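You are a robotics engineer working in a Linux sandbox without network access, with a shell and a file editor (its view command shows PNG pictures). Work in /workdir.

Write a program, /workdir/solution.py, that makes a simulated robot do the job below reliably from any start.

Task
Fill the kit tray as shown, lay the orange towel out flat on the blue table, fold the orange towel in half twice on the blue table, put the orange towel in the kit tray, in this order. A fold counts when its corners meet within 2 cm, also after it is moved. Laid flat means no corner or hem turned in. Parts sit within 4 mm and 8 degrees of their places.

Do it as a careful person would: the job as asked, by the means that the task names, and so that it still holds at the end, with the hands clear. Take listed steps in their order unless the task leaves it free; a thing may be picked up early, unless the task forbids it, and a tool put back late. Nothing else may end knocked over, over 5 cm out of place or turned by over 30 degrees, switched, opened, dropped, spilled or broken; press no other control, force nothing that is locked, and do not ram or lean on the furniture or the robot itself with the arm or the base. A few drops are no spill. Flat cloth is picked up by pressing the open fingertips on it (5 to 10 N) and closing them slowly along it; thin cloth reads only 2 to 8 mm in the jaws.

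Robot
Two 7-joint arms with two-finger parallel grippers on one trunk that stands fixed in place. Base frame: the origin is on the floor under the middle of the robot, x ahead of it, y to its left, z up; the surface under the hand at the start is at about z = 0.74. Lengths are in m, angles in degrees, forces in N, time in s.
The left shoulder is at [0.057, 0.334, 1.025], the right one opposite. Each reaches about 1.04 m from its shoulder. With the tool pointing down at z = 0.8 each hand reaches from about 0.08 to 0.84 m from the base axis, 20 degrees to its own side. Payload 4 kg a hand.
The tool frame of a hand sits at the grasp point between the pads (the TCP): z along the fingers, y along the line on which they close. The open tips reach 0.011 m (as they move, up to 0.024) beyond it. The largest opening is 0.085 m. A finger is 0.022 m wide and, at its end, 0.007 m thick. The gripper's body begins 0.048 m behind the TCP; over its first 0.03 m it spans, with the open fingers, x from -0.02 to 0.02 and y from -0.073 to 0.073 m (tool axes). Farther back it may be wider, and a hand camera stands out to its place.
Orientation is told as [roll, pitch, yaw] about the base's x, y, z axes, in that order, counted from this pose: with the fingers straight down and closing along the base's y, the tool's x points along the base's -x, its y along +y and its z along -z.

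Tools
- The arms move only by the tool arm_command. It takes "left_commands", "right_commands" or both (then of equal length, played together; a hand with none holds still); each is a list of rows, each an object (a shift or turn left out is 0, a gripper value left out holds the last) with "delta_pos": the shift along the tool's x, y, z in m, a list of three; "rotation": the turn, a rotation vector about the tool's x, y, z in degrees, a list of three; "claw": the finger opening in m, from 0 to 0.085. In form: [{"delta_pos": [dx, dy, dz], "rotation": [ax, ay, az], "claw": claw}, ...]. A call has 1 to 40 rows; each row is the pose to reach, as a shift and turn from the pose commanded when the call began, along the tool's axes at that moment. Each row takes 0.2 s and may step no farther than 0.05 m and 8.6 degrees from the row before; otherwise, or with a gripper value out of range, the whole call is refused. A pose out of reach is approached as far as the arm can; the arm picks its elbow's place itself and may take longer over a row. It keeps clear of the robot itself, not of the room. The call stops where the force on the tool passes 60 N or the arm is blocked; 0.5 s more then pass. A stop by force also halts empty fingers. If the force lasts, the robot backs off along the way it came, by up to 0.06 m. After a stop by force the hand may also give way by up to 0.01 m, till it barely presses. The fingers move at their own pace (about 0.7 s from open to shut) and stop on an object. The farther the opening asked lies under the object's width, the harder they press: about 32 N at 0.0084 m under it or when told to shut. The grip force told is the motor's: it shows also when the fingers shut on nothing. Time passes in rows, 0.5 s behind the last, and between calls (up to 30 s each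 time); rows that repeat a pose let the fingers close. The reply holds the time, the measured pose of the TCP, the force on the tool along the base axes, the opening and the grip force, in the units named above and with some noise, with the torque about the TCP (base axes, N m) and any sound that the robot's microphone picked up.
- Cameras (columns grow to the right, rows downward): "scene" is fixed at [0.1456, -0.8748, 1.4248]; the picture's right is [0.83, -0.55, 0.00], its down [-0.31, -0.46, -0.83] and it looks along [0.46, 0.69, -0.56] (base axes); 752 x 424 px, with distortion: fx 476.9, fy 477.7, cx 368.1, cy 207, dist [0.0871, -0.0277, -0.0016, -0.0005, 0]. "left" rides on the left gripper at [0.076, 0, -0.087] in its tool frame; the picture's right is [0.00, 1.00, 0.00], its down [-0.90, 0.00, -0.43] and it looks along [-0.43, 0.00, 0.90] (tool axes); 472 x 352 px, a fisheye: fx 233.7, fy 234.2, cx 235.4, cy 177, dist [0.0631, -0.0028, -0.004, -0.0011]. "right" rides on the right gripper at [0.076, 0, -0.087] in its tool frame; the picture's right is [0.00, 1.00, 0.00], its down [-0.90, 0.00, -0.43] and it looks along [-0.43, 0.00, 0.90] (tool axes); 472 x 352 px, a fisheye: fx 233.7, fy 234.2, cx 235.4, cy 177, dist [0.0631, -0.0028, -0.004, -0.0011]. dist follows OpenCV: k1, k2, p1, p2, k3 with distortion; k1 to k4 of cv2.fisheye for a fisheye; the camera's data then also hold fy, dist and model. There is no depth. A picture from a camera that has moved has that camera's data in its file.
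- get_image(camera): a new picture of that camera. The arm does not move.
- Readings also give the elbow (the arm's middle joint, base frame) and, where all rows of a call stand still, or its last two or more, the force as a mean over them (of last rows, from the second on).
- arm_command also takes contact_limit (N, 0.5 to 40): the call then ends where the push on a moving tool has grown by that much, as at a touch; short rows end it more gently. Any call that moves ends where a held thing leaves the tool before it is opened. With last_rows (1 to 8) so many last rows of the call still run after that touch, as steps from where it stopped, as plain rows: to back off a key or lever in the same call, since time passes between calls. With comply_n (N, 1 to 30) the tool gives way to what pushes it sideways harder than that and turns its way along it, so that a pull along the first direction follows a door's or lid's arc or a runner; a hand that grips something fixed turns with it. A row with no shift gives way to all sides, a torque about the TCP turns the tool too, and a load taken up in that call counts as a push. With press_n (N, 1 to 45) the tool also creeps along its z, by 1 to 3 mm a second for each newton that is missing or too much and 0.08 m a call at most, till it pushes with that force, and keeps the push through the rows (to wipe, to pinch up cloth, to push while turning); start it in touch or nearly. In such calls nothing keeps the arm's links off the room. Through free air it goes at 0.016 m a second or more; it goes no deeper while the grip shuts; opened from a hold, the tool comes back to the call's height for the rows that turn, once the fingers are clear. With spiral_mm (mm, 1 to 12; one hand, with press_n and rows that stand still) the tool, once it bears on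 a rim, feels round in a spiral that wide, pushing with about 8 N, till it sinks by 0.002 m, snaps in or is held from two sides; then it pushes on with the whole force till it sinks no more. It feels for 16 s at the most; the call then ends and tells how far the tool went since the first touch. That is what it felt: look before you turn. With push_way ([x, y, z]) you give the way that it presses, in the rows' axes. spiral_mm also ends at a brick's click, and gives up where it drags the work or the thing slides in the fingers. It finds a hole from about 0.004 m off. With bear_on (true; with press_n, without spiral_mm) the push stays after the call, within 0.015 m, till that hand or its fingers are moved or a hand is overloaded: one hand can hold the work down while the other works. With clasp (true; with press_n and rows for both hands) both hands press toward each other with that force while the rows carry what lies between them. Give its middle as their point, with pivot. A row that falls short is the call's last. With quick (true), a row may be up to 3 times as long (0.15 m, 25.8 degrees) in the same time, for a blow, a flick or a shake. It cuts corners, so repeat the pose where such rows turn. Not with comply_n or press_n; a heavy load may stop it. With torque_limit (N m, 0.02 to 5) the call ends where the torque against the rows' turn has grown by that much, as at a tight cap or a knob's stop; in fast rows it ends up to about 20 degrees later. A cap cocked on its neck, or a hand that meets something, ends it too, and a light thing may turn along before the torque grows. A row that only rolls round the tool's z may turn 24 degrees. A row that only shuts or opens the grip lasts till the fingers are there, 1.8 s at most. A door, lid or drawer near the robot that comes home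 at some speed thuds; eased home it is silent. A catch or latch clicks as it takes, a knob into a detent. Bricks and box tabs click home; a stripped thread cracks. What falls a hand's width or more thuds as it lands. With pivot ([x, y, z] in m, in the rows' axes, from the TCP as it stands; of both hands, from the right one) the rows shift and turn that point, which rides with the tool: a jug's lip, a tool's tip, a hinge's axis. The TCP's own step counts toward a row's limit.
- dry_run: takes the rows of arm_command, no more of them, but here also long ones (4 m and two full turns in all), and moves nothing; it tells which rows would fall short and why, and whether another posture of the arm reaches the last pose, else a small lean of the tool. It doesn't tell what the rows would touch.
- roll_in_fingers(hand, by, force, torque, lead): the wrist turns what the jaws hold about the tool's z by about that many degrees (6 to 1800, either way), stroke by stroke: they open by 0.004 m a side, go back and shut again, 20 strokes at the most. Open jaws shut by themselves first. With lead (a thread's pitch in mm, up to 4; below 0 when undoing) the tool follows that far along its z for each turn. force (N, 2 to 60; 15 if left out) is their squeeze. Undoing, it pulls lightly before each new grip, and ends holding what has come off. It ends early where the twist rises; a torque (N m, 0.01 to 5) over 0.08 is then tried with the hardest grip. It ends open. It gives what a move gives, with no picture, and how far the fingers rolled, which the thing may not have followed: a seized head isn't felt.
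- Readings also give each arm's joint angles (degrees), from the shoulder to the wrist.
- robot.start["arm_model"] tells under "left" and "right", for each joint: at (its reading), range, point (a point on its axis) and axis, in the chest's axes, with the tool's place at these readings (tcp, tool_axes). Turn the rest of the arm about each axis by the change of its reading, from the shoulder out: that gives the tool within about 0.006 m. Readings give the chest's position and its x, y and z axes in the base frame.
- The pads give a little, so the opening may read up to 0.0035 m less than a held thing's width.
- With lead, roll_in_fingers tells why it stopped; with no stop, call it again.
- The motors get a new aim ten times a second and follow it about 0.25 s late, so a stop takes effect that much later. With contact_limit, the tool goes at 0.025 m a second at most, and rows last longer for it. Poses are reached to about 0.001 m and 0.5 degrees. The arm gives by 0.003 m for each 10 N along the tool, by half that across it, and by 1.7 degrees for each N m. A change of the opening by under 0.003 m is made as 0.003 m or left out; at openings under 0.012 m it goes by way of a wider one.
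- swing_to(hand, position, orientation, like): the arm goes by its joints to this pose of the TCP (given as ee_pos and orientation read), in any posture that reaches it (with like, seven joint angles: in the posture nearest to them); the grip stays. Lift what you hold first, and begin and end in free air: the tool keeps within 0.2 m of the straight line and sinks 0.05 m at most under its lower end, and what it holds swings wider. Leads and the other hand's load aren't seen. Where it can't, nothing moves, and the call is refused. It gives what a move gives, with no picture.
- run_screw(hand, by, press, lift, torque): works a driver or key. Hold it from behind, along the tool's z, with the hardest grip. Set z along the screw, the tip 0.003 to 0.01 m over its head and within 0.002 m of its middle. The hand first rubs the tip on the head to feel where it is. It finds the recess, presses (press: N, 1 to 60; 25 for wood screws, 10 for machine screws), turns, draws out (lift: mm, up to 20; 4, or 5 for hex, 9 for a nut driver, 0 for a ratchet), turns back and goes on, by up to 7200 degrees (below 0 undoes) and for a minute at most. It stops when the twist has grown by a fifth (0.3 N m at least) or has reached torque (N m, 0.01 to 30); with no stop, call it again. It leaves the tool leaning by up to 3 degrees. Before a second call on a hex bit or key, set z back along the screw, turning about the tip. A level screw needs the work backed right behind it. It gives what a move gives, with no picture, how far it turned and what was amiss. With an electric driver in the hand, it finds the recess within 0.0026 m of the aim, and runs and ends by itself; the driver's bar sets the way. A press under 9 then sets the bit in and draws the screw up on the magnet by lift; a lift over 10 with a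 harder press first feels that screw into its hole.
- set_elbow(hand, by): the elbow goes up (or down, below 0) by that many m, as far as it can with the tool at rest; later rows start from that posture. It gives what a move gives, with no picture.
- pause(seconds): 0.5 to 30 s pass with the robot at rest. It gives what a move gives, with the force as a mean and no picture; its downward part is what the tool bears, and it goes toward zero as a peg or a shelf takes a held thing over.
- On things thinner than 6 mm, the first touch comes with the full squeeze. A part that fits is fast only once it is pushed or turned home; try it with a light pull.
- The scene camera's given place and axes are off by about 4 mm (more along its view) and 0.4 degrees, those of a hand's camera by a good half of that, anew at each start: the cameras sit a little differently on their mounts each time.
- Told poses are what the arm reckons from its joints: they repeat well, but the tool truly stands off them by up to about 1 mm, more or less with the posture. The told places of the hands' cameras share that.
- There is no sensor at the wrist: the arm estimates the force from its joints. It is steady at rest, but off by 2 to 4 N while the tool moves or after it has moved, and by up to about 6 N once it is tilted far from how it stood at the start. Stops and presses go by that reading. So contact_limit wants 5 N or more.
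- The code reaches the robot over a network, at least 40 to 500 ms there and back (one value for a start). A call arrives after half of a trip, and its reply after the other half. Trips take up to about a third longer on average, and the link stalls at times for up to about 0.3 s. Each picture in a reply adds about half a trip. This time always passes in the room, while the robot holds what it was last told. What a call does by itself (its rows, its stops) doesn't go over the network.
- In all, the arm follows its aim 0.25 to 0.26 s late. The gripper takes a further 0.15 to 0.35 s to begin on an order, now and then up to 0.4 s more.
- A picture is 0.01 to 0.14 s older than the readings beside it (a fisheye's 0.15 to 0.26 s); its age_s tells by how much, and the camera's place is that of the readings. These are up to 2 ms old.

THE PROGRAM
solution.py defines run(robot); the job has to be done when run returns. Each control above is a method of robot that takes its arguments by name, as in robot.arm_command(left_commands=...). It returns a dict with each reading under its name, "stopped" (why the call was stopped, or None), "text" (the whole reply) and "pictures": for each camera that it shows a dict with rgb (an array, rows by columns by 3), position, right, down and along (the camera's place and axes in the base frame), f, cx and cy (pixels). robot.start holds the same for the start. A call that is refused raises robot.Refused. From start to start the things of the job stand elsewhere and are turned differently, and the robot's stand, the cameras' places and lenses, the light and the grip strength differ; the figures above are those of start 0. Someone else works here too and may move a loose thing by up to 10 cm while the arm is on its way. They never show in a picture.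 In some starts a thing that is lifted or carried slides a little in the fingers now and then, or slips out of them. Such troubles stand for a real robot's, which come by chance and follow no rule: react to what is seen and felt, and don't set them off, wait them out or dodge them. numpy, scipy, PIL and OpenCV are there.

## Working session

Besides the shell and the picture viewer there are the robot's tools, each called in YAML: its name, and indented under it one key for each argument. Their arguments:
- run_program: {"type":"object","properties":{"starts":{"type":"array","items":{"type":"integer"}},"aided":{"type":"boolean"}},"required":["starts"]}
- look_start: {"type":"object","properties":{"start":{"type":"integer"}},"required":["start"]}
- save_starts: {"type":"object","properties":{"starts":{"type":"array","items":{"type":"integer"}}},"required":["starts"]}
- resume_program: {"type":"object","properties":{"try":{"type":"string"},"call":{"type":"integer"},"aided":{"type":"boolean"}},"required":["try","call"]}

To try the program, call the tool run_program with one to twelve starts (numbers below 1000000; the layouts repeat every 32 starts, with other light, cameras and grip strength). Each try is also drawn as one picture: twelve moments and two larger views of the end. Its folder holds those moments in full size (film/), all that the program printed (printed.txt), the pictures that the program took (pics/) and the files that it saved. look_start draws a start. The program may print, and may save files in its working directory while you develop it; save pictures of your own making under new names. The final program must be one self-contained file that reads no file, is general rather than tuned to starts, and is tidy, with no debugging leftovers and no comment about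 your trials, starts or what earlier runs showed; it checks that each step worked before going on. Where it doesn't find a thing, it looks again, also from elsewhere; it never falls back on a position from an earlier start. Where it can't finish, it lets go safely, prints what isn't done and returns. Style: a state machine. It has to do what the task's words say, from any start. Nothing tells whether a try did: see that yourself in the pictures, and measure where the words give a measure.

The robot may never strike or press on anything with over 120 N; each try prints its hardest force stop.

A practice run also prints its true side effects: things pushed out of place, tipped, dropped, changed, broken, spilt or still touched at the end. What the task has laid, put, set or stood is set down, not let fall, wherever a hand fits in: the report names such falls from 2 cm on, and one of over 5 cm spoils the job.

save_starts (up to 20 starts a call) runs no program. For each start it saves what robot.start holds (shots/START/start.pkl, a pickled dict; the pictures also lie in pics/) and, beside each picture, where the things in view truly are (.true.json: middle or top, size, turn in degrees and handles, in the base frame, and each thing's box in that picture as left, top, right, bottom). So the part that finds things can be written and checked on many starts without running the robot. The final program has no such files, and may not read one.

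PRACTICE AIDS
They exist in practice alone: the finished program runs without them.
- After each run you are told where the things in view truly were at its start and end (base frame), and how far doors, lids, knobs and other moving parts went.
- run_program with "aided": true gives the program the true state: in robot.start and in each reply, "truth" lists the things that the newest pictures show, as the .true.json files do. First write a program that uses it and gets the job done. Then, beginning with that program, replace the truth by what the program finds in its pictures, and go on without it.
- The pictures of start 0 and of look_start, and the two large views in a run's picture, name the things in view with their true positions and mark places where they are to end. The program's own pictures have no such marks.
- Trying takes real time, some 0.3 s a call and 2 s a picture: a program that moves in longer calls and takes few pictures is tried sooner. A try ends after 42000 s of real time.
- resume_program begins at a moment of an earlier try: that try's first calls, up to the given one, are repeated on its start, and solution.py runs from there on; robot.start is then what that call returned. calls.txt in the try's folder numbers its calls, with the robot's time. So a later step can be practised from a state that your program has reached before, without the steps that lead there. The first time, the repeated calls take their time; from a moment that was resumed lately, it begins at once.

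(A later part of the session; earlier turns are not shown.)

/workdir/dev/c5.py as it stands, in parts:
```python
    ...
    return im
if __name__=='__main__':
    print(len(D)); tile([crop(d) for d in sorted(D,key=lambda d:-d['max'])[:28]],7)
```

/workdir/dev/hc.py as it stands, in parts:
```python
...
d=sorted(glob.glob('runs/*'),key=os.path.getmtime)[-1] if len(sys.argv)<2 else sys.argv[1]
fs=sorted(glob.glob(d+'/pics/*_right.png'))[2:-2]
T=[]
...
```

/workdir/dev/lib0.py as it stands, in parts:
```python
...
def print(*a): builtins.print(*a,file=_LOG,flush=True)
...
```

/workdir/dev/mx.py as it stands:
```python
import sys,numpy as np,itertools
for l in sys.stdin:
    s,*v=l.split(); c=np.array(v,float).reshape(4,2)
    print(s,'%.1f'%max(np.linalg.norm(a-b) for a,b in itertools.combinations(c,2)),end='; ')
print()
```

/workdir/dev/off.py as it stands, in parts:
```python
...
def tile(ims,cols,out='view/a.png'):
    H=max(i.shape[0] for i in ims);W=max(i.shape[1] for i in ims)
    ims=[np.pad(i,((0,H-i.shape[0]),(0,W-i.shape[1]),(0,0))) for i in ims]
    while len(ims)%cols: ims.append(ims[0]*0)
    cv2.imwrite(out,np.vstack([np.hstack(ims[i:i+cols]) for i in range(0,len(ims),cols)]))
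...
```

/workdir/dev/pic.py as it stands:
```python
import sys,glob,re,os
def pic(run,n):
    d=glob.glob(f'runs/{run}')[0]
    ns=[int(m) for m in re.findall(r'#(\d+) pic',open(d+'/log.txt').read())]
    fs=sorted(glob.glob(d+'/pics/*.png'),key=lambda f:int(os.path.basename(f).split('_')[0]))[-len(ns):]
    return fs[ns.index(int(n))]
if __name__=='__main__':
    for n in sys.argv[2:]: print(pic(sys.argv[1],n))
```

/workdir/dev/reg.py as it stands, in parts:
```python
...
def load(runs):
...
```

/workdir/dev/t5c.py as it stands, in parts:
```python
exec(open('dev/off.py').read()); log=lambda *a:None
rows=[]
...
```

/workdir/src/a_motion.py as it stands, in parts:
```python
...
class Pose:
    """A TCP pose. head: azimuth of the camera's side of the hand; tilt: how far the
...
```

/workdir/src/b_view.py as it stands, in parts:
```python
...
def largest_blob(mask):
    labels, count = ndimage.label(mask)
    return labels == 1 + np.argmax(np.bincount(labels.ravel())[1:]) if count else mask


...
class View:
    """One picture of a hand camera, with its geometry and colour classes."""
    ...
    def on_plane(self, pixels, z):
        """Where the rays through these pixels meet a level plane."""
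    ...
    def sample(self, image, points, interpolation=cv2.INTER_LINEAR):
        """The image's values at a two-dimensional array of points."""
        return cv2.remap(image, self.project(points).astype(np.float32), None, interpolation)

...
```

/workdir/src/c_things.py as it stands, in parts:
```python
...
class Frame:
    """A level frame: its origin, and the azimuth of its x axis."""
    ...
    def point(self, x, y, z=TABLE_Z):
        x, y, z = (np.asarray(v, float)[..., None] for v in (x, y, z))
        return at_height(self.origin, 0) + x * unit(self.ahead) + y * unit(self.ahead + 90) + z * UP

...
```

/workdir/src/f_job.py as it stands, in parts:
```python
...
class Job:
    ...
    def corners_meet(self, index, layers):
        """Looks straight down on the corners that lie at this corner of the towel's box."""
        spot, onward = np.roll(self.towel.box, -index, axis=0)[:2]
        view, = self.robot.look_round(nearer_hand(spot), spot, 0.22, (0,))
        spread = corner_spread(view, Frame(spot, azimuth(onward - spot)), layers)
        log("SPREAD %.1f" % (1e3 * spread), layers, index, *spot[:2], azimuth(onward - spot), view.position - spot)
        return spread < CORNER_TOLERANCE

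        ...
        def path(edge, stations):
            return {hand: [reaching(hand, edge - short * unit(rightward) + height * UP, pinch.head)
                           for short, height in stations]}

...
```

run_program:
  starts: [292,293,294,295,296,297,298,299,300,301,302,303]

```text
start 292: the program ran to its end; ended at 974 s after 414 calls; force stops 0; side effects: none; picture: runs/111_start292/film.png
truly, at the start (base frame, m): gloss bottle middle [0.597, 0.397, 0.798], turned 3.0 degrees; rain repellent bottle middle [0.498, 0.238, 0.783], turned 148.0 degrees; scent vial middle [0.601, 0.303, 0.773], turned 68.0 degrees; wax pot middle [0.727, 0.473, 0.764], turned 43.0 degrees; applicator block middle [0.527, 0.39, 0.766], turned 10.0 degrees; orange towel middle [0.73, 0.123, 0.76], its own corners [[0.767, 0.205, 0.743], [0.826, 0.071, 0.745], [0.745, -0.007, 0.743], [0.608, 0.215, 0.743]], 34% lying open; blue table top [0.794, -0.06, 0.74], turned -90.0 degrees; kit tray top [0.595, -0.395, 0.744], turned -90.0 degrees
truly, at the end (base frame, m): gloss bottle middle [0.753, -0.297, 0.806], turned -79.0 degrees; rain repellent bottle middle [0.754, -0.345, 0.791], turned 163.0 degrees; scent vial middle [0.753, -0.386, 0.781], turned 76.0 degrees; wax pot middle [0.752, -0.438, 0.772], turned -102.0 degrees; applicator block middle [0.753, -0.495, 0.774], turned -90.0 degrees; orange towel middle [0.595, -0.388, 0.755], its own corners [[0.682, -0.442, 0.765], [0.686, -0.437, 0.747], [0.689, -0.452, 0.747], [0.69, -0.456, 0.754]], 27% lying open; blue table top [0.794, -0.06, 0.74], turned -90.0 degrees; kit tray top [0.596, -0.395, 0.744], turned -90.0 degrees; wheel nut middle [0.54, -1.0, 0.755], turned -90.0 degrees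; folded t-shirt middle [0.665, 0.928, 0.769], turned -89.0 degrees; folded t-shirt middle [0.661, 0.918, 0.749], turned -91.0 degrees; wheel nut middle [0.635, -0.99, 0.755], turned -90.0 degrees
Setback in pick_part: the wax pot seems to have moved
Done: the tray is filled, and the towel lies folded in it.

start 293: the program ran to its end; ended at 804 s after 364 calls; force stops 0; side effects: none; picture: runs/111_start293/film.png
truly, at the start (base frame, m): gloss bottle middle [0.48, 0.34, 0.798], turned 25.0 degrees; rain repellent bottle middle [0.743, 0.313, 0.783], turned 75.0 degrees; scent vial middle [0.49, 0.25, 0.773], turned -20.0 degrees; wax pot middle [0.689, 0.423, 0.764], turned -15.0 degrees; applicator block middle [0.74, 0.513, 0.766], turned 105.0 degrees; orange towel middle [0.692, 0.166, 0.76], its own corners [[0.737, 0.238, 0.743], [0.777, 0.097, 0.747], [0.676, 0.033, 0.743], [0.599, 0.279, 0.743]], 35% lying open; blue table top [0.794, -0.01, 0.74], turned -90.0 degrees; kit tray top [0.595, -0.345, 0.744], turned -90.0 degrees; kit tray middle [0.63, -0.345, 0.756], turned -90.0 degrees
truly, at the end (base frame, m): gloss bottle middle [0.754, -0.247, 0.806], turned -34.0 degrees; rain repellent bottle middle [0.753, -0.294, 0.791], turned 71.0 degrees; scent vial middle [0.753, -0.335, 0.781], turned -3.0 degrees; wax pot middle [0.753, -0.388, 0.772], turned -158.0 degrees; applicator block middle [0.754, -0.443, 0.774], turned -90.0 degrees; orange towel middle [0.589, -0.328, 0.756], its own corners [[0.669, -0.402, 0.766], [0.666, -0.394, 0.747], [0.669, -0.408, 0.747], [0.669, -0.41, 0.752]], 28% lying open; blue table top [0.794, -0.01, 0.74], turned -90.0 degrees; kit tray top [0.596, -0.344, 0.744], turned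 -90.0 degrees; wheel nut middle [0.54, -0.95, 0.755], turned -90.0 degrees; wheel nut middle [0.635, -0.94, 0.755], turned -90.0 degrees
Setback in pick_towel_up: the fingers missed a layer of the towel
Done: the tray is filled, and the towel lies folded in it.

start 294: the program ran to its end; ended at 3350 s after 1259 calls; force stops 0; side effects: none; picture: runs/111_start294/film.png
truly, at the start (base frame, m): gloss bottle middle [0.622, 0.216, 0.798], turned -87.0 degrees; rain repellent bottle middle [0.456, 0.188, 0.783], turned 14.0 degrees; scent vial middle [0.698, 0.316, 0.773], turned -123.0 degrees; wax pot middle [0.479, 0.0, 0.764], turned -100.0 degrees; applicator block middle [0.493, 0.34, 0.766], turned -6.0 degrees; orange towel middle [0.682, -0.016, 0.759], its own corners [[0.718, 0.059, 0.743], [0.77, -0.082, 0.743], [0.681, -0.147, 0.743], [0.583, 0.133, 0.743]], 36% lying open; blue table top [0.794, -0.16, 0.74], turned -90.0 degrees; kit tray top [0.595, -0.495, 0.744], turned -90.0 degrees
truly, at the end (base frame, m): gloss bottle middle [0.754, -0.397, 0.806], turned -127.0 degrees; rain repellent bottle middle [0.754, -0.445, 0.791], turned 8.0 degrees; scent vial middle [0.754, -0.487, 0.781], turned 90.0 degrees; wax pot middle [0.754, -0.538, 0.772], turned -141.0 degrees; applicator block middle [0.754, -0.594, 0.774], turned -90.0 degrees; orange towel middle [0.592, -0.473, 0.758], its own corners [[0.657, -0.549, 0.747], [0.671, -0.551, 0.761], [0.669, -0.553, 0.754], [0.666, -0.557, 0.748]], 25% lying open; blue table top [0.794, -0.16, 0.74], turned -90.0 degrees; kit tray top [0.597, -0.494, 0.744], turned -90.0 degrees; folded t-shirt middle [0.661, 0.818, 0.749], turned -91.0 degrees
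Setback in insert_part: the rain repellent bottle does not go into its pocket
Setback in carry_part: a move ended early (stopped in row 29 (right hand): the held thing left the tool; the commanded pose is now the measured one)
Setback in pick_part: the applicator block seems to have moved
Setback in pick_towel_up: the fingers missed a layer of the towel
Done: the tray is filled, and the towel lies folded in it.

start 295: the program ran to its end; ended at 801 s after 362 calls; force stops 0; side effects: none; picture: runs/111_start295/film.png
truly, at the start (base frame, m): gloss bottle middle [0.492, 0.543, 0.798], turned 161.0 degrees; rain repellent bottle middle [0.408, 0.286, 0.783], turned -151.0 degrees; scent vial middle [0.593, 0.424, 0.773], turned -108.0 degrees; wax pot middle [0.502, 0.434, 0.764], turned -179.0 degrees; applicator block middle [0.453, 0.138, 0.766], turned -88.0 degrees; orange towel middle [0.667, 0.198, 0.76], its own corners [[0.713, 0.27, 0.743], [0.752, 0.132, 0.746], [0.66, 0.066, 0.743], [0.574, 0.352, 0.743]], 36% lying open; blue table top [0.744, -0.01, 0.74], turned -90.0 degrees; kit tray top [0.545, -0.345, 0.744], turned -90.0 degrees
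truly, at the end (base frame, m): gloss bottle middle [0.703, -0.249, 0.806], turned 84.0 degrees; rain repellent bottle middle [0.703, -0.296, 0.791], turned -122.0 degrees; scent vial middle [0.703, -0.338, 0.781], turned 80.0 degrees; wax pot middle [0.703, -0.39, 0.772], turned 23.0 degrees; applicator block middle [0.703, -0.445, 0.774], turned 90.0 degrees; orange towel middle [0.543, -0.34, 0.755], its own corners [[0.63, -0.396, 0.766], [0.631, -0.4, 0.747], [0.632, -0.409, 0.749], [0.631, -0.412, 0.754]], 26% lying open; blue table top [0.744, -0.01, 0.74], turned -90.0 degrees; kit tray top [0.546, -0.345, 0.744], turned -90.0 degrees; wheel nut middle [0.49, -0.95, 0.755], turned -90.0 degrees; wheel nut middle [0.585, -0.94, 0.755], turned -90.0 degrees; folded t-shirt middle [0.615, 0.978, 0.769], turned -89.0 degrees; folded t-shirt middle [0.611, 0.968, 0.749], turned -91.0 degrees
Setback in pick_part: the wax pot seems to have moved
Done: the tray is filled, and the towel lies folded in it.

start 296: the program ran to its end; ended at 889 s after 356 calls; force stops 0; side effects: none; picture: runs/111_start296/film.png
truly, at the start (base frame, m): gloss bottle middle [0.502, 0.279, 0.798], turned 49.0 degrees; rain repellent bottle middle [0.43, 0.351, 0.783], turned 128.0 degrees; scent vial middle [0.435, -0.001, 0.773], turned -130.0 degrees; wax pot middle [0.428, 0.185, 0.764], turned 45.0 degrees; applicator block middle [0.713, 0.226, 0.766], turned -174.0 degrees; orange towel middle [0.647, 0.055, 0.76], its own corners [[0.697, 0.145, 0.745], [0.744, 0.004, 0.743], [0.683, -0.071, 0.743], [0.518, 0.176, 0.743]], 35% lying open; blue table top [0.744, -0.11, 0.74], turned -90.0 degrees; kit tray top [0.545, -0.445, 0.744], turned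 -90.0 degrees
truly, at the end (base frame, m): gloss bottle middle [0.71, -0.346, 0.806], turned -10.0 degrees; rain repellent bottle middle [0.71, -0.394, 0.791], turned 158.0 degrees; scent vial middle [0.709, -0.435, 0.781], turned 96.0 degrees; wax pot middle [0.709, -0.486, 0.772], turned -110.0 degrees; applicator block middle [0.709, -0.542, 0.774], turned 90.0 degrees; orange towel middle [0.546, -0.437, 0.755], its own corners [[0.637, -0.488, 0.765], [0.632, -0.502, 0.747], [0.635, -0.505, 0.752], [0.637, -0.505, 0.757]], 26% lying open; blue table top [0.744, -0.11, 0.74], turned -90.0 degrees; kit tray top [0.552, -0.442, 0.744], turned -90.0 degrees; wheel nut middle [0.49, -1.05, 0.755], turned -90.0 degrees; wheel nut middle [0.585, -1.04, 0.755], turned -90.0 degrees
Setback in insert_part: the wax pot does not go into its pocket
Done: the tray is filled, and the towel lies folded in it.

start 297: the program ran to its end; ended at 761 s after 324 calls; force stops 0; side effects: none; picture: runs/111_start297/film.png
truly, at the start (base frame, m): gloss bottle middle [0.555, 0.437, 0.798], turned -23.0 degrees; rain repellent bottle middle [0.452, 0.219, 0.783], turned -95.0 degrees; scent vial middle [0.448, 0.323, 0.773], turned 136.0 degrees; wax pot middle [0.416, 0.028, 0.764], turned 95.0 degrees; applicator block middle [0.647, 0.226, 0.766], turned -175.0 degrees; orange towel middle [0.628, 0.051, 0.76], its own corners [[0.67, 0.138, 0.744], [0.726, 0.0, 0.744], [0.638, -0.09, 0.758], [0.52, 0.183, 0.743]], 35% lying open; blue table top [0.744, -0.11, 0.74], turned -90.0 degrees; kit tray top [0.545, -0.445, 0.744], turned -90.0 degrees; kit tray middle [0.58, -0.445, 0.756], turned -90.0 degrees
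truly, at the end (base frame, m): gloss bottle middle [0.701, -0.347, 0.806], turned -118.0 degrees; rain repellent bottle middle [0.702, -0.397, 0.791], turned 116.0 degrees; scent vial middle [0.701, -0.436, 0.781], turned 152.0 degrees; wax pot middle [0.703, -0.489, 0.772], turned -9.0 degrees; applicator block middle [0.701, -0.544, 0.774], turned 90.0 degrees; orange towel middle [0.542, -0.439, 0.755], its own corners [[0.631, -0.491, 0.765], [0.631, -0.493, 0.747], [0.634, -0.508, 0.747], [0.634, -0.509, 0.752]], 26% lying open; blue table top [0.744, -0.11, 0.74], turned -90.0 degrees; kit tray top [0.545, -0.445, 0.744], turned -90.0 degrees; wheel nut middle [0.49, -1.05, 0.755], turned -90.0 degrees; wheel nut middle [0.585, -1.04, 0.755], turned -90.0 degrees
Done: the tray is filled, and the towel lies folded in it.

start 298: the program ran to its end; ended at 854 s after 378 calls; force stops 0; side effects: none; picture: runs/111_start298/film.png
truly, at the start (base frame, m): gloss bottle middle [0.575, 0.289, 0.798], turned 34.0 degrees; rain repellent bottle middle [0.742, 0.259, 0.783], turned -32.0 degrees; scent vial middle [0.631, 0.483, 0.773], turned -137.0 degrees; wax pot middle [0.436, 0.161, 0.764], turned -6.0 degrees; applicator block middle [0.596, 0.36, 0.766], turned -67.0 degrees; orange towel middle [0.673, 0.144, 0.76], its own corners [[0.721, 0.217, 0.744], [0.757, 0.077, 0.747], [0.675, 0.015, 0.743], [0.569, 0.265, 0.743]], 34% lying open; blue table top [0.744, -0.06, 0.74], turned -90.0 degrees; kit tray top [0.545, -0.395, 0.744], turned -90.0 degrees; kit tray middle [0.58, -0.395, 0.756], turned -90.0 degrees
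truly, at the end (base frame, m): gloss bottle middle [0.703, -0.299, 0.806], turned -12.0 degrees; rain repellent bottle middle [0.703, -0.346, 0.791], turned -26.0 degrees; scent vial middle [0.702, -0.389, 0.781], turned 51.0 degrees; wax pot middle [0.702, -0.441, 0.772], turned -126.0 degrees; applicator block middle [0.702, -0.497, 0.774], turned 90.0 degrees; orange towel middle [0.54, -0.388, 0.756], its own corners [[0.623, -0.453, 0.766], [0.622, -0.456, 0.747], [0.623, -0.463, 0.75], [0.623, -0.466, 0.755]], 27% lying open; blue table top [0.744, -0.06, 0.74], turned -90.0 degrees; kit tray top [0.545, -0.396, 0.744], turned -90.0 degrees; wheel nut middle [0.49, -1.0, 0.755], turned -90.0 degrees; folded t-shirt middle [0.615, 0.928, 0.769], turned -89.0 degrees; folded t-shirt middle [0.611, 0.918, 0.749], turned -91.0 degrees; wheel nut middle [0.585, -0.99, 0.755], turned -90.0 degrees
Setback in pick_part: the applicator block seems to have moved
Done: the tray is filled, and the towel lies folded in it.

start 299: the program ran to its end; ended at 760 s after 342 calls; force stops 0; side effects: none; picture: runs/111_start299/film.png
truly, at the start (base frame, m): gloss bottle middle [0.476, 0.16, 0.798], turned -176.0 degrees; rain repellent bottle middle [0.718, 0.434, 0.783], turned -135.0 degrees; scent vial middle [0.625, 0.462, 0.773], turned -76.0 degrees; wax pot middle [0.52, 0.34, 0.764], turned -53.0 degrees; applicator block middle [0.517, 0.249, 0.766], turned -134.0 degrees; orange towel middle [0.679, 0.124, 0.76], its own corners [[0.727, 0.196, 0.744], [0.765, 0.055, 0.744], [0.653, -0.015, 0.752], [0.59, 0.248, 0.743]], 36% lying open; blue table top [0.794, -0.06, 0.74], turned -90.0 degrees; kit tray top [0.595, -0.395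, 0.744], turned -90.0 degrees; folded t-shirt middle [0.665, 0.928, 0.769], turned -89.0 degrees; folded t-shirt middle [0.661, 0.918, 0.749], turned -91.0 degrees
truly, at the end (base frame, m): gloss bottle middle [0.761, -0.298, 0.806], turned 138.0 degrees; rain repellent bottle middle [0.761, -0.345, 0.791], turned -143.0 degrees; scent vial middle [0.76, -0.387, 0.781], turned -83.0 degrees; wax pot middle [0.76, -0.437, 0.772], turned -68.0 degrees; applicator block middle [0.758, -0.494, 0.774], turned 89.0 degrees; orange towel middle [0.602, -0.386, 0.756], its own corners [[0.688, -0.442, 0.766], [0.689, -0.443, 0.747], [0.693, -0.456, 0.747], [0.694, -0.457, 0.756]], 26% lying open; blue table top [0.794, -0.06, 0.74], turned -90.0 degrees; kit tray top [0.603, -0.392, 0.744], turned -91.0 degrees; wheel nut middle [0.54, -1.0, 0.755], turned -90.0 degrees; folded t-shirt middle [0.665, 0.928, 0.769], turned -89.0 degrees; folded t-shirt middle [0.661, 0.918, 0.749], turned -91.0 degrees; wheel nut middle [0.635, -0.99, 0.755], turned -90.0 degrees
Done: the tray is filled, and the towel lies folded in it.

start 300: the program ran to its end; ended at 797 s after 353 calls; force stops 0; side effects: none; picture: runs/111_start300/film.png
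truly, at the start (base frame, m): gloss bottle middle [0.583, 0.283, 0.798], turned 81.0 degrees; rain repellent bottle middle [0.732, 0.223, 0.783], turned 79.0 degrees; scent vial middle [0.554, 0.095, 0.773], turned -8.0 degrees; wax pot middle [0.506, 0.17, 0.764], turned 90.0 degrees; applicator block middle [0.761, 0.289, 0.766], turned 90.0 degrees; orange towel middle [0.767, 0.047, 0.76], its own corners [[0.814, 0.124, 0.744], [0.853, -0.023, 0.745], [0.767, -0.088, 0.758], [0.677, 0.193, 0.743]], 35% lying open; blue table top [0.844, -0.11, 0.74], turned -90.0 degrees; kit tray top [0.645, -0.445, 0.744], turned -90.0 degrees; kit tray middle [0.68, -0.445, 0.756], turned -90.0 degrees; folded t-shirt middle [0.715, 0.878, 0.769], turned -89.0 degrees
truly, at the end (base frame, m): gloss bottle middle [0.81, -0.349, 0.806], turned 36.0 degrees; rain repellent bottle middle [0.808, -0.395, 0.791], turned 88.0 degrees; scent vial middle [0.807, -0.436, 0.781], turned -9.0 degrees; wax pot middle [0.805, -0.489, 0.772], turned -16.0 degrees; applicator block middle [0.805, -0.545, 0.774], turned 89.0 degrees; orange towel middle [0.649, -0.425, 0.756], its own corners [[0.716, -0.51, 0.766], [0.713, -0.503, 0.747], [0.715, -0.519, 0.747], [0.718, -0.516, 0.753]], 26% lying open; blue table top [0.844, -0.11, 0.74], turned -90.0 degrees; kit tray top [0.65, -0.441, 0.744], turned -92.0 degrees; folded t-shirt middle [0.715, 0.878, 0.769], turned -89.0 degrees; folded t-shirt middle [0.711, 0.868, 0.749], turned -91.0 degrees
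Setback in insert_part: the gloss bottle does not go into its pocket
Done: the tray is filled, and the towel lies folded in it.

start 301: the program ran to its end; ended at 954 s after 388 calls; force stops 0; side effects: none; picture: runs/111_start301/film.png
truly, at the start (base frame, m): gloss bottle middle [0.512, 0.421, 0.798], turned -148.0 degrees; rain repellent bottle middle [0.579, 0.376, 0.783], turned -33.0 degrees; scent vial middle [0.576, 0.486, 0.773], turned -163.0 degrees; wax pot middle [0.519, 0.203, 0.764], turned 9.0 degrees; applicator block middle [0.66, 0.535, 0.766], turned 7.0 degrees; orange towel middle [0.747, 0.222, 0.761], its own corners [[0.809, 0.298, 0.745], [0.834, 0.156, 0.743], [0.751, 0.086, 0.758], [0.658, 0.362, 0.743]], 35% lying open; blue table top [0.844, -0.01, 0.74], turned -90.0 degrees; kit tray top [0.645, -0.345, 0.744], turned -90.0 degrees
truly, at the end (base frame, m): gloss bottle middle [0.802, -0.248, 0.806], turned 152.0 degrees; rain repellent bottle middle [0.803, -0.295, 0.791], turned -35.0 degrees; scent vial middle [0.803, -0.337, 0.781], turned -179.0 degrees; wax pot middle [0.802, -0.388, 0.772], turned 55.0 degrees; applicator block middle [0.803, -0.444, 0.774], turned -90.0 degrees; orange towel middle [0.642, -0.337, 0.756], its own corners [[0.732, -0.393, 0.766], [0.726, -0.391, 0.747], [0.733, -0.404, 0.747], [0.737, -0.405, 0.756]], 26% lying open; blue table top [0.844, -0.01, 0.74], turned -90.0 degrees; kit tray top [0.645, -0.345, 0.744], turned -90.0 degrees; wheel nut middle [0.59, -0.95, 0.755], turned -90.0 degrees
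Setback in carry_part: a move ended early (stopped in row 28 (right hand): the held thing left the tool; the commanded pose is now the measured one)
Setback in pick_part: the wax pot seems to have moved
Done: the tray is filled, and the towel lies folded in it.

start 302: the program ran to its end; ended at 1419 s after 573 calls; force stops 0; side effects: none; picture: runs/111_start302/film.png
truly, at the start (base frame, m): gloss bottle middle [0.485, -0.045, 0.798], turned -96.0 degrees; rain repellent bottle middle [0.72, 0.401, 0.783], turned 45.0 degrees; scent vial middle [0.511, 0.31, 0.773], turned 19.0 degrees; wax pot middle [0.674, 0.282, 0.764], turned 23.0 degrees; applicator block middle [0.603, 0.214, 0.766], turned -167.0 degrees; orange towel middle [0.634, 0.036, 0.76], its own corners [[0.698, 0.1, 0.745], [0.712, -0.045, 0.744], [0.601, -0.1, 0.757], [0.564, 0.162, 0.743]], 35% lying open; blue table top [0.744, -0.11, 0.74], turned -90.0 degrees; kit tray top [0.545, -0.445, 0.744], turned -90.0 degrees; kit tray middle [0.58, -0.445, 0.756], turned -90.0 degrees
truly, at the end (base frame, m): gloss bottle middle [0.701, -0.351, 0.806], turned -125.0 degrees; rain repellent bottle middle [0.701, -0.399, 0.791], turned -121.0 degrees; scent vial middle [0.702, -0.439, 0.781], turned -98.0 degrees; wax pot middle [0.702, -0.493, 0.772], turned -113.0 degrees; applicator block middle [0.702, -0.548, 0.774], turned 90.0 degrees; orange towel middle [0.539, -0.439, 0.756], its own corners [[0.624, -0.512, 0.75], [0.626, -0.512, 0.755], [0.623, -0.505, 0.767], [0.626, -0.501, 0.747]], 26% lying open; blue table top [0.744, -0.11, 0.74], turned -90.0 degrees; kit tray top [0.545, -0.448, 0.744], turned -90.0 degrees; folded t-shirt middle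 [0.615, 0.878, 0.769], turned -89.0 degrees; folded t-shirt middle [0.611, 0.868, 0.749], turned -91.0 degrees; wheel nut middle [0.49, -1.05, 0.755], turned -90.0 degrees; wheel nut middle [0.585, -1.04, 0.755], turned -90.0 degrees
Setback in carry_part: a move ended early (stopped in row 18 (right hand): the held thing left the tool; the commanded pose is now the measured one)
Done: the tray is filled, and the towel lies folded in it.

start 303: the program ran to its end; ended at 756 s after 359 calls; force stops 0; side effects: none; picture: runs/111_start303/film.png
truly, at the start (base frame, m): gloss bottle middle [0.513, 0.045, 0.798], turned 87.0 degrees; rain repellent bottle middle [0.501, 0.458, 0.783], turned -32.0 degrees; scent vial middle [0.589, 0.422, 0.773], turned -170.0 degrees; wax pot middle [0.491, 0.214, 0.764], turned 89.0 degrees; applicator block middle [0.698, 0.484, 0.766], turned -35.0 degrees; orange towel middle [0.671, 0.072, 0.76], its own corners [[0.719, 0.143, 0.744], [0.756, 0.001, 0.744], [0.656, -0.064, 0.743], [0.579, 0.229, 0.743]], 36% lying open; blue table top [0.794, -0.06, 0.74], turned -90.0 degrees; kit tray top [0.595, -0.395, 0.744], turned -90.0 degrees; kit tray middle [0.63, -0.395, 0.756], turned -90.0 degrees
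truly, at the end (base frame, m): gloss bottle middle [0.752, -0.298, 0.806], turned 42.0 degrees; rain repellent bottle middle [0.751, -0.345, 0.791], turned -43.0 degrees; scent vial middle [0.751, -0.386, 0.781], turned 177.0 degrees; wax pot middle [0.751, -0.438, 0.772], turned -21.0 degrees; applicator block middle [0.751, -0.495, 0.774], turned 90.0 degrees; orange towel middle [0.595, -0.383, 0.756], its own corners [[0.668, -0.465, 0.762], [0.671, -0.457, 0.747], [0.672, -0.466, 0.748], [0.665, -0.471, 0.751]], 27% lying open; blue table top [0.794, -0.06, 0.74], turned -90.0 degrees; kit tray top [0.594, -0.395, 0.744], turned -90.0 degrees; wheel nut middle [0.54, -1.0, 0.755], turned -90.0 degrees; folded t-shirt middle [0.665, 0.928, 0.769], turned -89.0 degrees; folded t-shirt middle [0.661, 0.918, 0.749], turned -91.0 degrees; wheel nut middle [0.635, -0.99, 0.755], turned -90.0 degrees
Setback in pick_part: the applicator block seems to have moved
Done: the tray is filled, and the towel lies folded in it.
```

```bash
cd /workdir && python3 dev/mx.py <<'E'
292 682 442 686 437 689 452 690 456
293 669 402 666 394 669 408 669 410
294 657 549 671 551 669 553 666 557
295 630 396 631 400 632 409 631 412
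296 637 488 632 502 635 505 637 505
297 631 491 631 493 634 508 634 509
298 623 453 622 456 623 463 623 466
299 688 442 689 443 693 456 694 457
300 716 510 713 503 715 519 718 516
301 732 393 726 391 733 404 737 405
302 624 512 626 512 623 505 626 501
303 668 465 671 457 672 466 665 471
E
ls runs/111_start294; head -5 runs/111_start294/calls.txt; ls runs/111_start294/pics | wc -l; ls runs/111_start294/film
```

```text
292 19.4; 293 16.3; 294 14.1; 295 16.0; 296 17.1; 297 18.2; 298 13.0; 299 16.2; 300 16.1; 301 17.8; 302 11.2; 303 15.2; 
calls.txt
film
film.png
pics
printed.txt
solution.py
1 1.2 s pause
2 10.0 s swing_to
3 18.4 s swing_to
4 20.4 s arm_command
5 21.4 s arm_command
438
00_0s.png
01_59s.png
02_172s.png
03_292s.png
04_459s.png
05_880s.png
06_1090s.png
07_1488s.png
08_1835s.png
09_2269s.png
10_3095s.png
11_3350s.png
```

View /workdir/runs/111_start294/film.png

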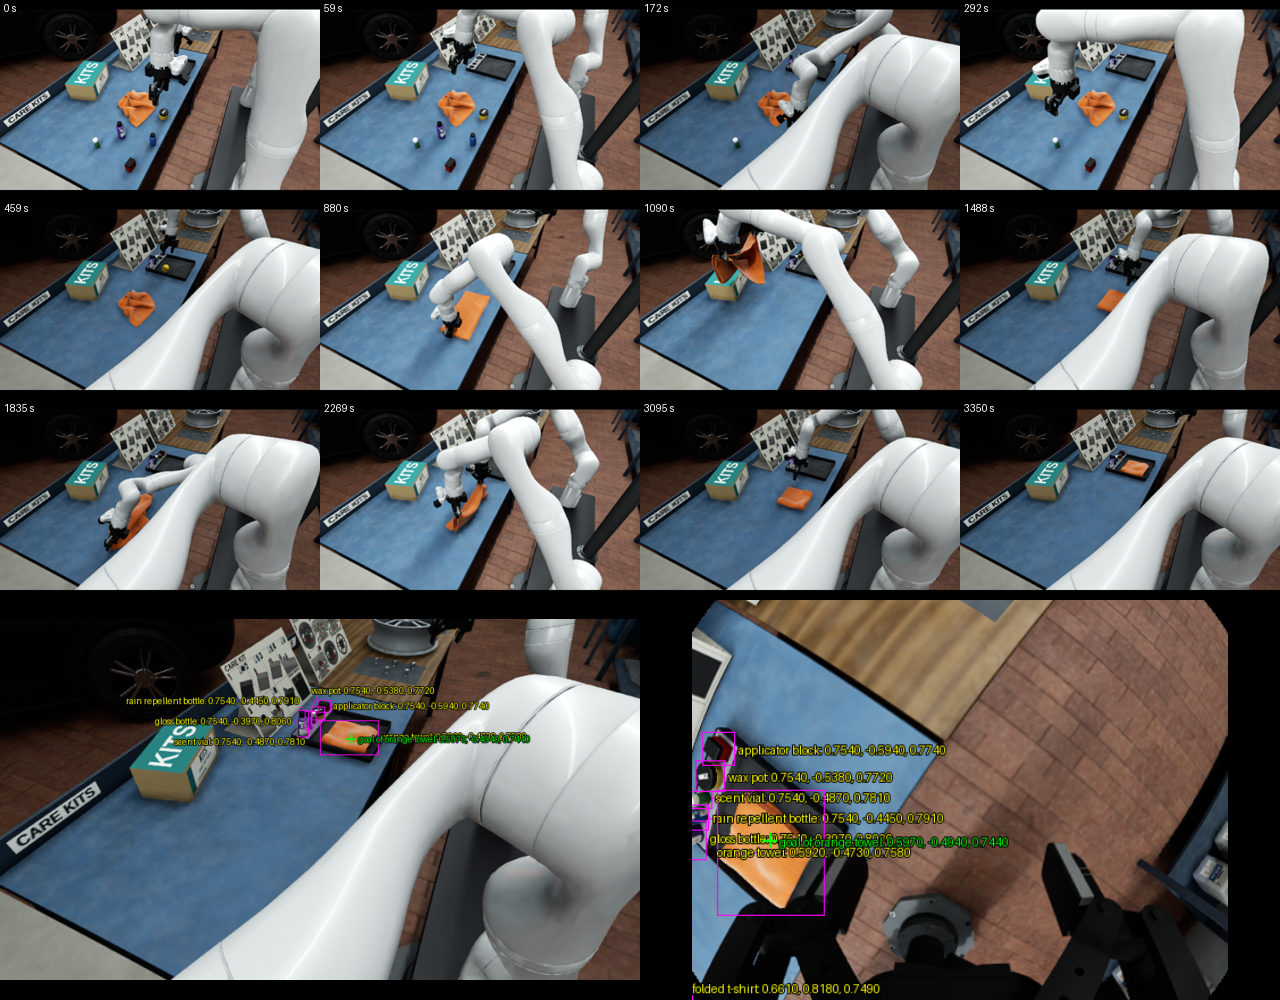

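```bash
cd /workdir && cat > dev/uv.py <<'E'
# uv.py pattern: last flat stage, last packet on the table and final packet of unaided runs
exec(open('dev/off.py').read())
def top(f,c,half,z,n=228):
    v=View(cam.load(f),Pose(np.zeros(3),0),.085); g=Frame(np.array([*c,0]),0).point(*np.mgrid[half:-half:n*1j,half:-half:n*1j],z)
    return np.uint8(np.clip(v.sample(v.rgb,g)[:,:,::-1]*255,0,255)).copy()
def centre(f,z):
    v=View(cam.load(f),Pose(np.zeros(3),0),.085); h=cv2.cvtColor(np.float32(v.rgb),cv2.COLOR_RGB2HSV); m=largest_blob((h[...,0]>15)&(h[...,0]<50)&(h[...,1]>.5)&(h[...,2]>.55)); r,c=np.argwhere(m).mean(0); return v.on_plane(np.array([c,r]),z)[:2]
def height(f): return json.load(open(f[:-3]+'json'))['position'][2]-.74
if __name__=='__main__':
  ims=[]
  for d in sorted(glob.glob('runs/'+sys.argv[1])):
    P=sorted(glob.glob(d+'/pics/*_right.png'),key=lambda f:int(os.path.basename(f).split('_')[0]))
    flat=[f for f in P if height(f)>.42][-2]
    for f,half,z in ((flat,.26,.743),(P[-3],.14,.76)):
        im=top(f,centre(f,z),half,z); cv2.putText(im,d[-3:],(4,16),0,.55,(255,255,255),2); ims.append(im)
  tile(ims,6)
E
rm -f view/a.png; cat runs/111_start294/pics/$(ls runs/111_start294/pics | grep json | tail -n 1) | cut -c1-300; python3 dev/uv.py '111_*'
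```

```text
{"position": [0.6132, -0.0248, 1.1902], "right": [-0.2765, -0.961, 0.0057], "down": [-0.9351, 0.2705, 0.229], "along": [-0.2216, 0.0581, -0.9734], "f": 233.7, "cx": 235.4, "cy": 177.0, "fy": 234.2, "dist": [0.0631, -0.0028, -0.004, -0.0011], "model": "fisheye", "age_s": 0.199}
```

View /workdir/view/a.png

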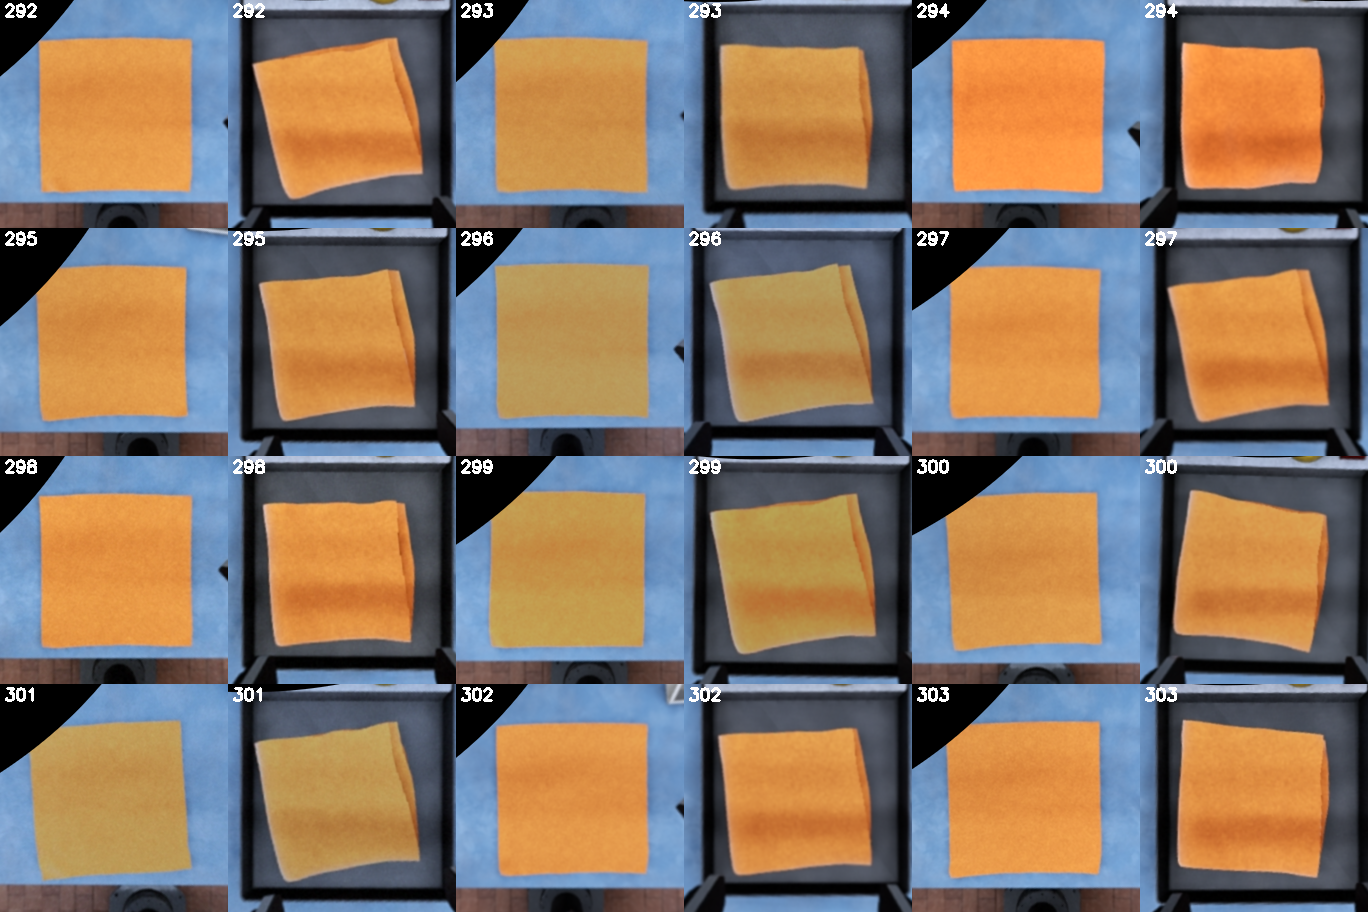

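```bash
cd /workdir && rm -f view/a.png; python3 - <<'E'
__name__='x'; exec(open('dev/uv.py').read())
P=sorted(glob.glob('runs/111_start294/pics/*_right.png'),key=lambda f:int(os.path.basename(f).split('_')[0]))
H=[height(f) for f in P]; tag=lambda h:{45:'I',33:'2',22:'c',28:'4',30:'t'}.get(round(h*100),'.')
s=''.join(map(tag,H)); print(s)
ims=[]
for m in re.finditer('22|44',s[s.index('II'):]):
    i=m.start()+s.index('II'); f=P[i]; im=top(f,centre(f,.755),.2 if s[i]=='2' else .125,.755,152); cv2.putText(im,str(i)+s[i:i+6],(2,12),0,.4,(255,255,255),1); ims.append(im)
tile(ims,9)
E
```

```text
........44.c..44..44...44.44..44.44..44.44..44..44IIII.22c44ct44ct44cIIIIIIIIIIII.22c44ct44ct44cIIIIIIIIIIIIIIII.22c44cIIIIIIIIIIIIIIIIIIIIIIIIII.22c44ct44ct44ct44ct44ct44ct44c
```

View /workdir/view/a.png

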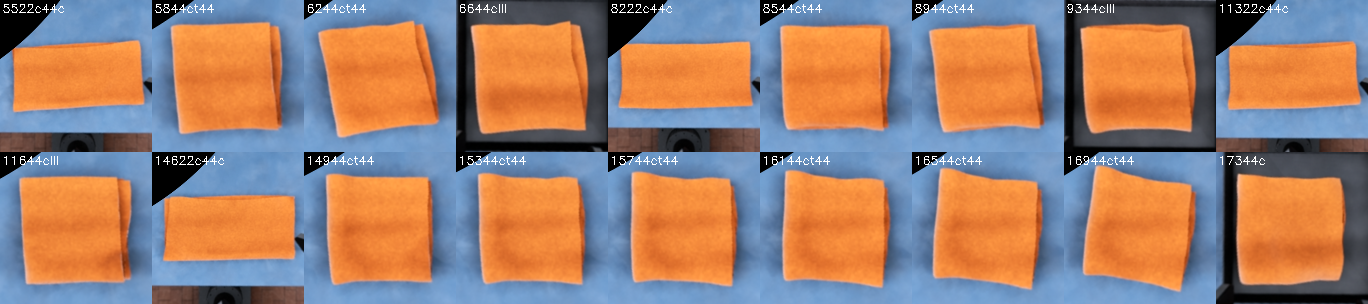

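```bash
cd /workdir && cmp solution.py old/solution_111.py && echo same && wc solution.py && python3 -m py_compile solution.py && echo compiles && grep -n -i -E "truth|open\(|pickle|imwrite|imread|np\.save|np\.load|debug|trial|start [0-9]" solution.py | head -20; sed -n 1,60p solution.py
```

```text
same
 2011 10933 98580 solution.py
compiles
import copy
import itertools
from dataclasses import dataclass, replace
from functools import cached_property, lru_cache

import cv2
import numpy as np
from scipy import ndimage
from scipy.optimize import least_squares
from scipy.sparse import csr_matrix
from scipy.sparse.csgraph import dijkstra
from scipy.spatial import cKDTree
from scipy.spatial.transform import Rotation


# ---------------------------------------------------------------- geometry

HANDS = ("left", "right")
SIDE = {"left": 1.0, "right": -1.0}
SHOULDER = {hand: np.array([0.057, 0.334 * SIDE[hand], 1.025]) for hand in HANDS}
UPPER_ARM, FOREARM, WRIST_BEHIND_TCP = 0.42, 0.314, 0.31
WRIST_REACH = 0.718
OPEN = 0.085
TABLE_Z = 0.74
UP = np.array([0.0, 0.0, 1.0])


class Setback(Exception):
    """A step did not work out; the state machine looks again and retries."""


def unit(angle):
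    """The level unit vector with this azimuth (degrees)."""
    return np.array([np.cos(np.radians(angle)), np.sin(np.radians(angle)), 0.0])


def azimuth(v):
    return float(np.degrees(np.arctan2(v[1], v[0])))


def wrap(angle, period=360.0):
    return (angle + period / 2) % period - period / 2


def at_height(p, z):
    return np.array([p[0], p[1], z])


def flat_distance(a, b):
    return float(np.hypot(a[0] - b[0], a[1] - b[1]))


def nearer_hand(point):
    return min(HANDS, key=lambda hand: flat_distance(point, SHOULDER[hand]))


def tip_length(width):
    """How far the fingertips stand beyond the TCP at this opening."""
    return np.sqrt(0.0575 ** 2 - (width / 2 - 0.0055) ** 2) - 0.033
```

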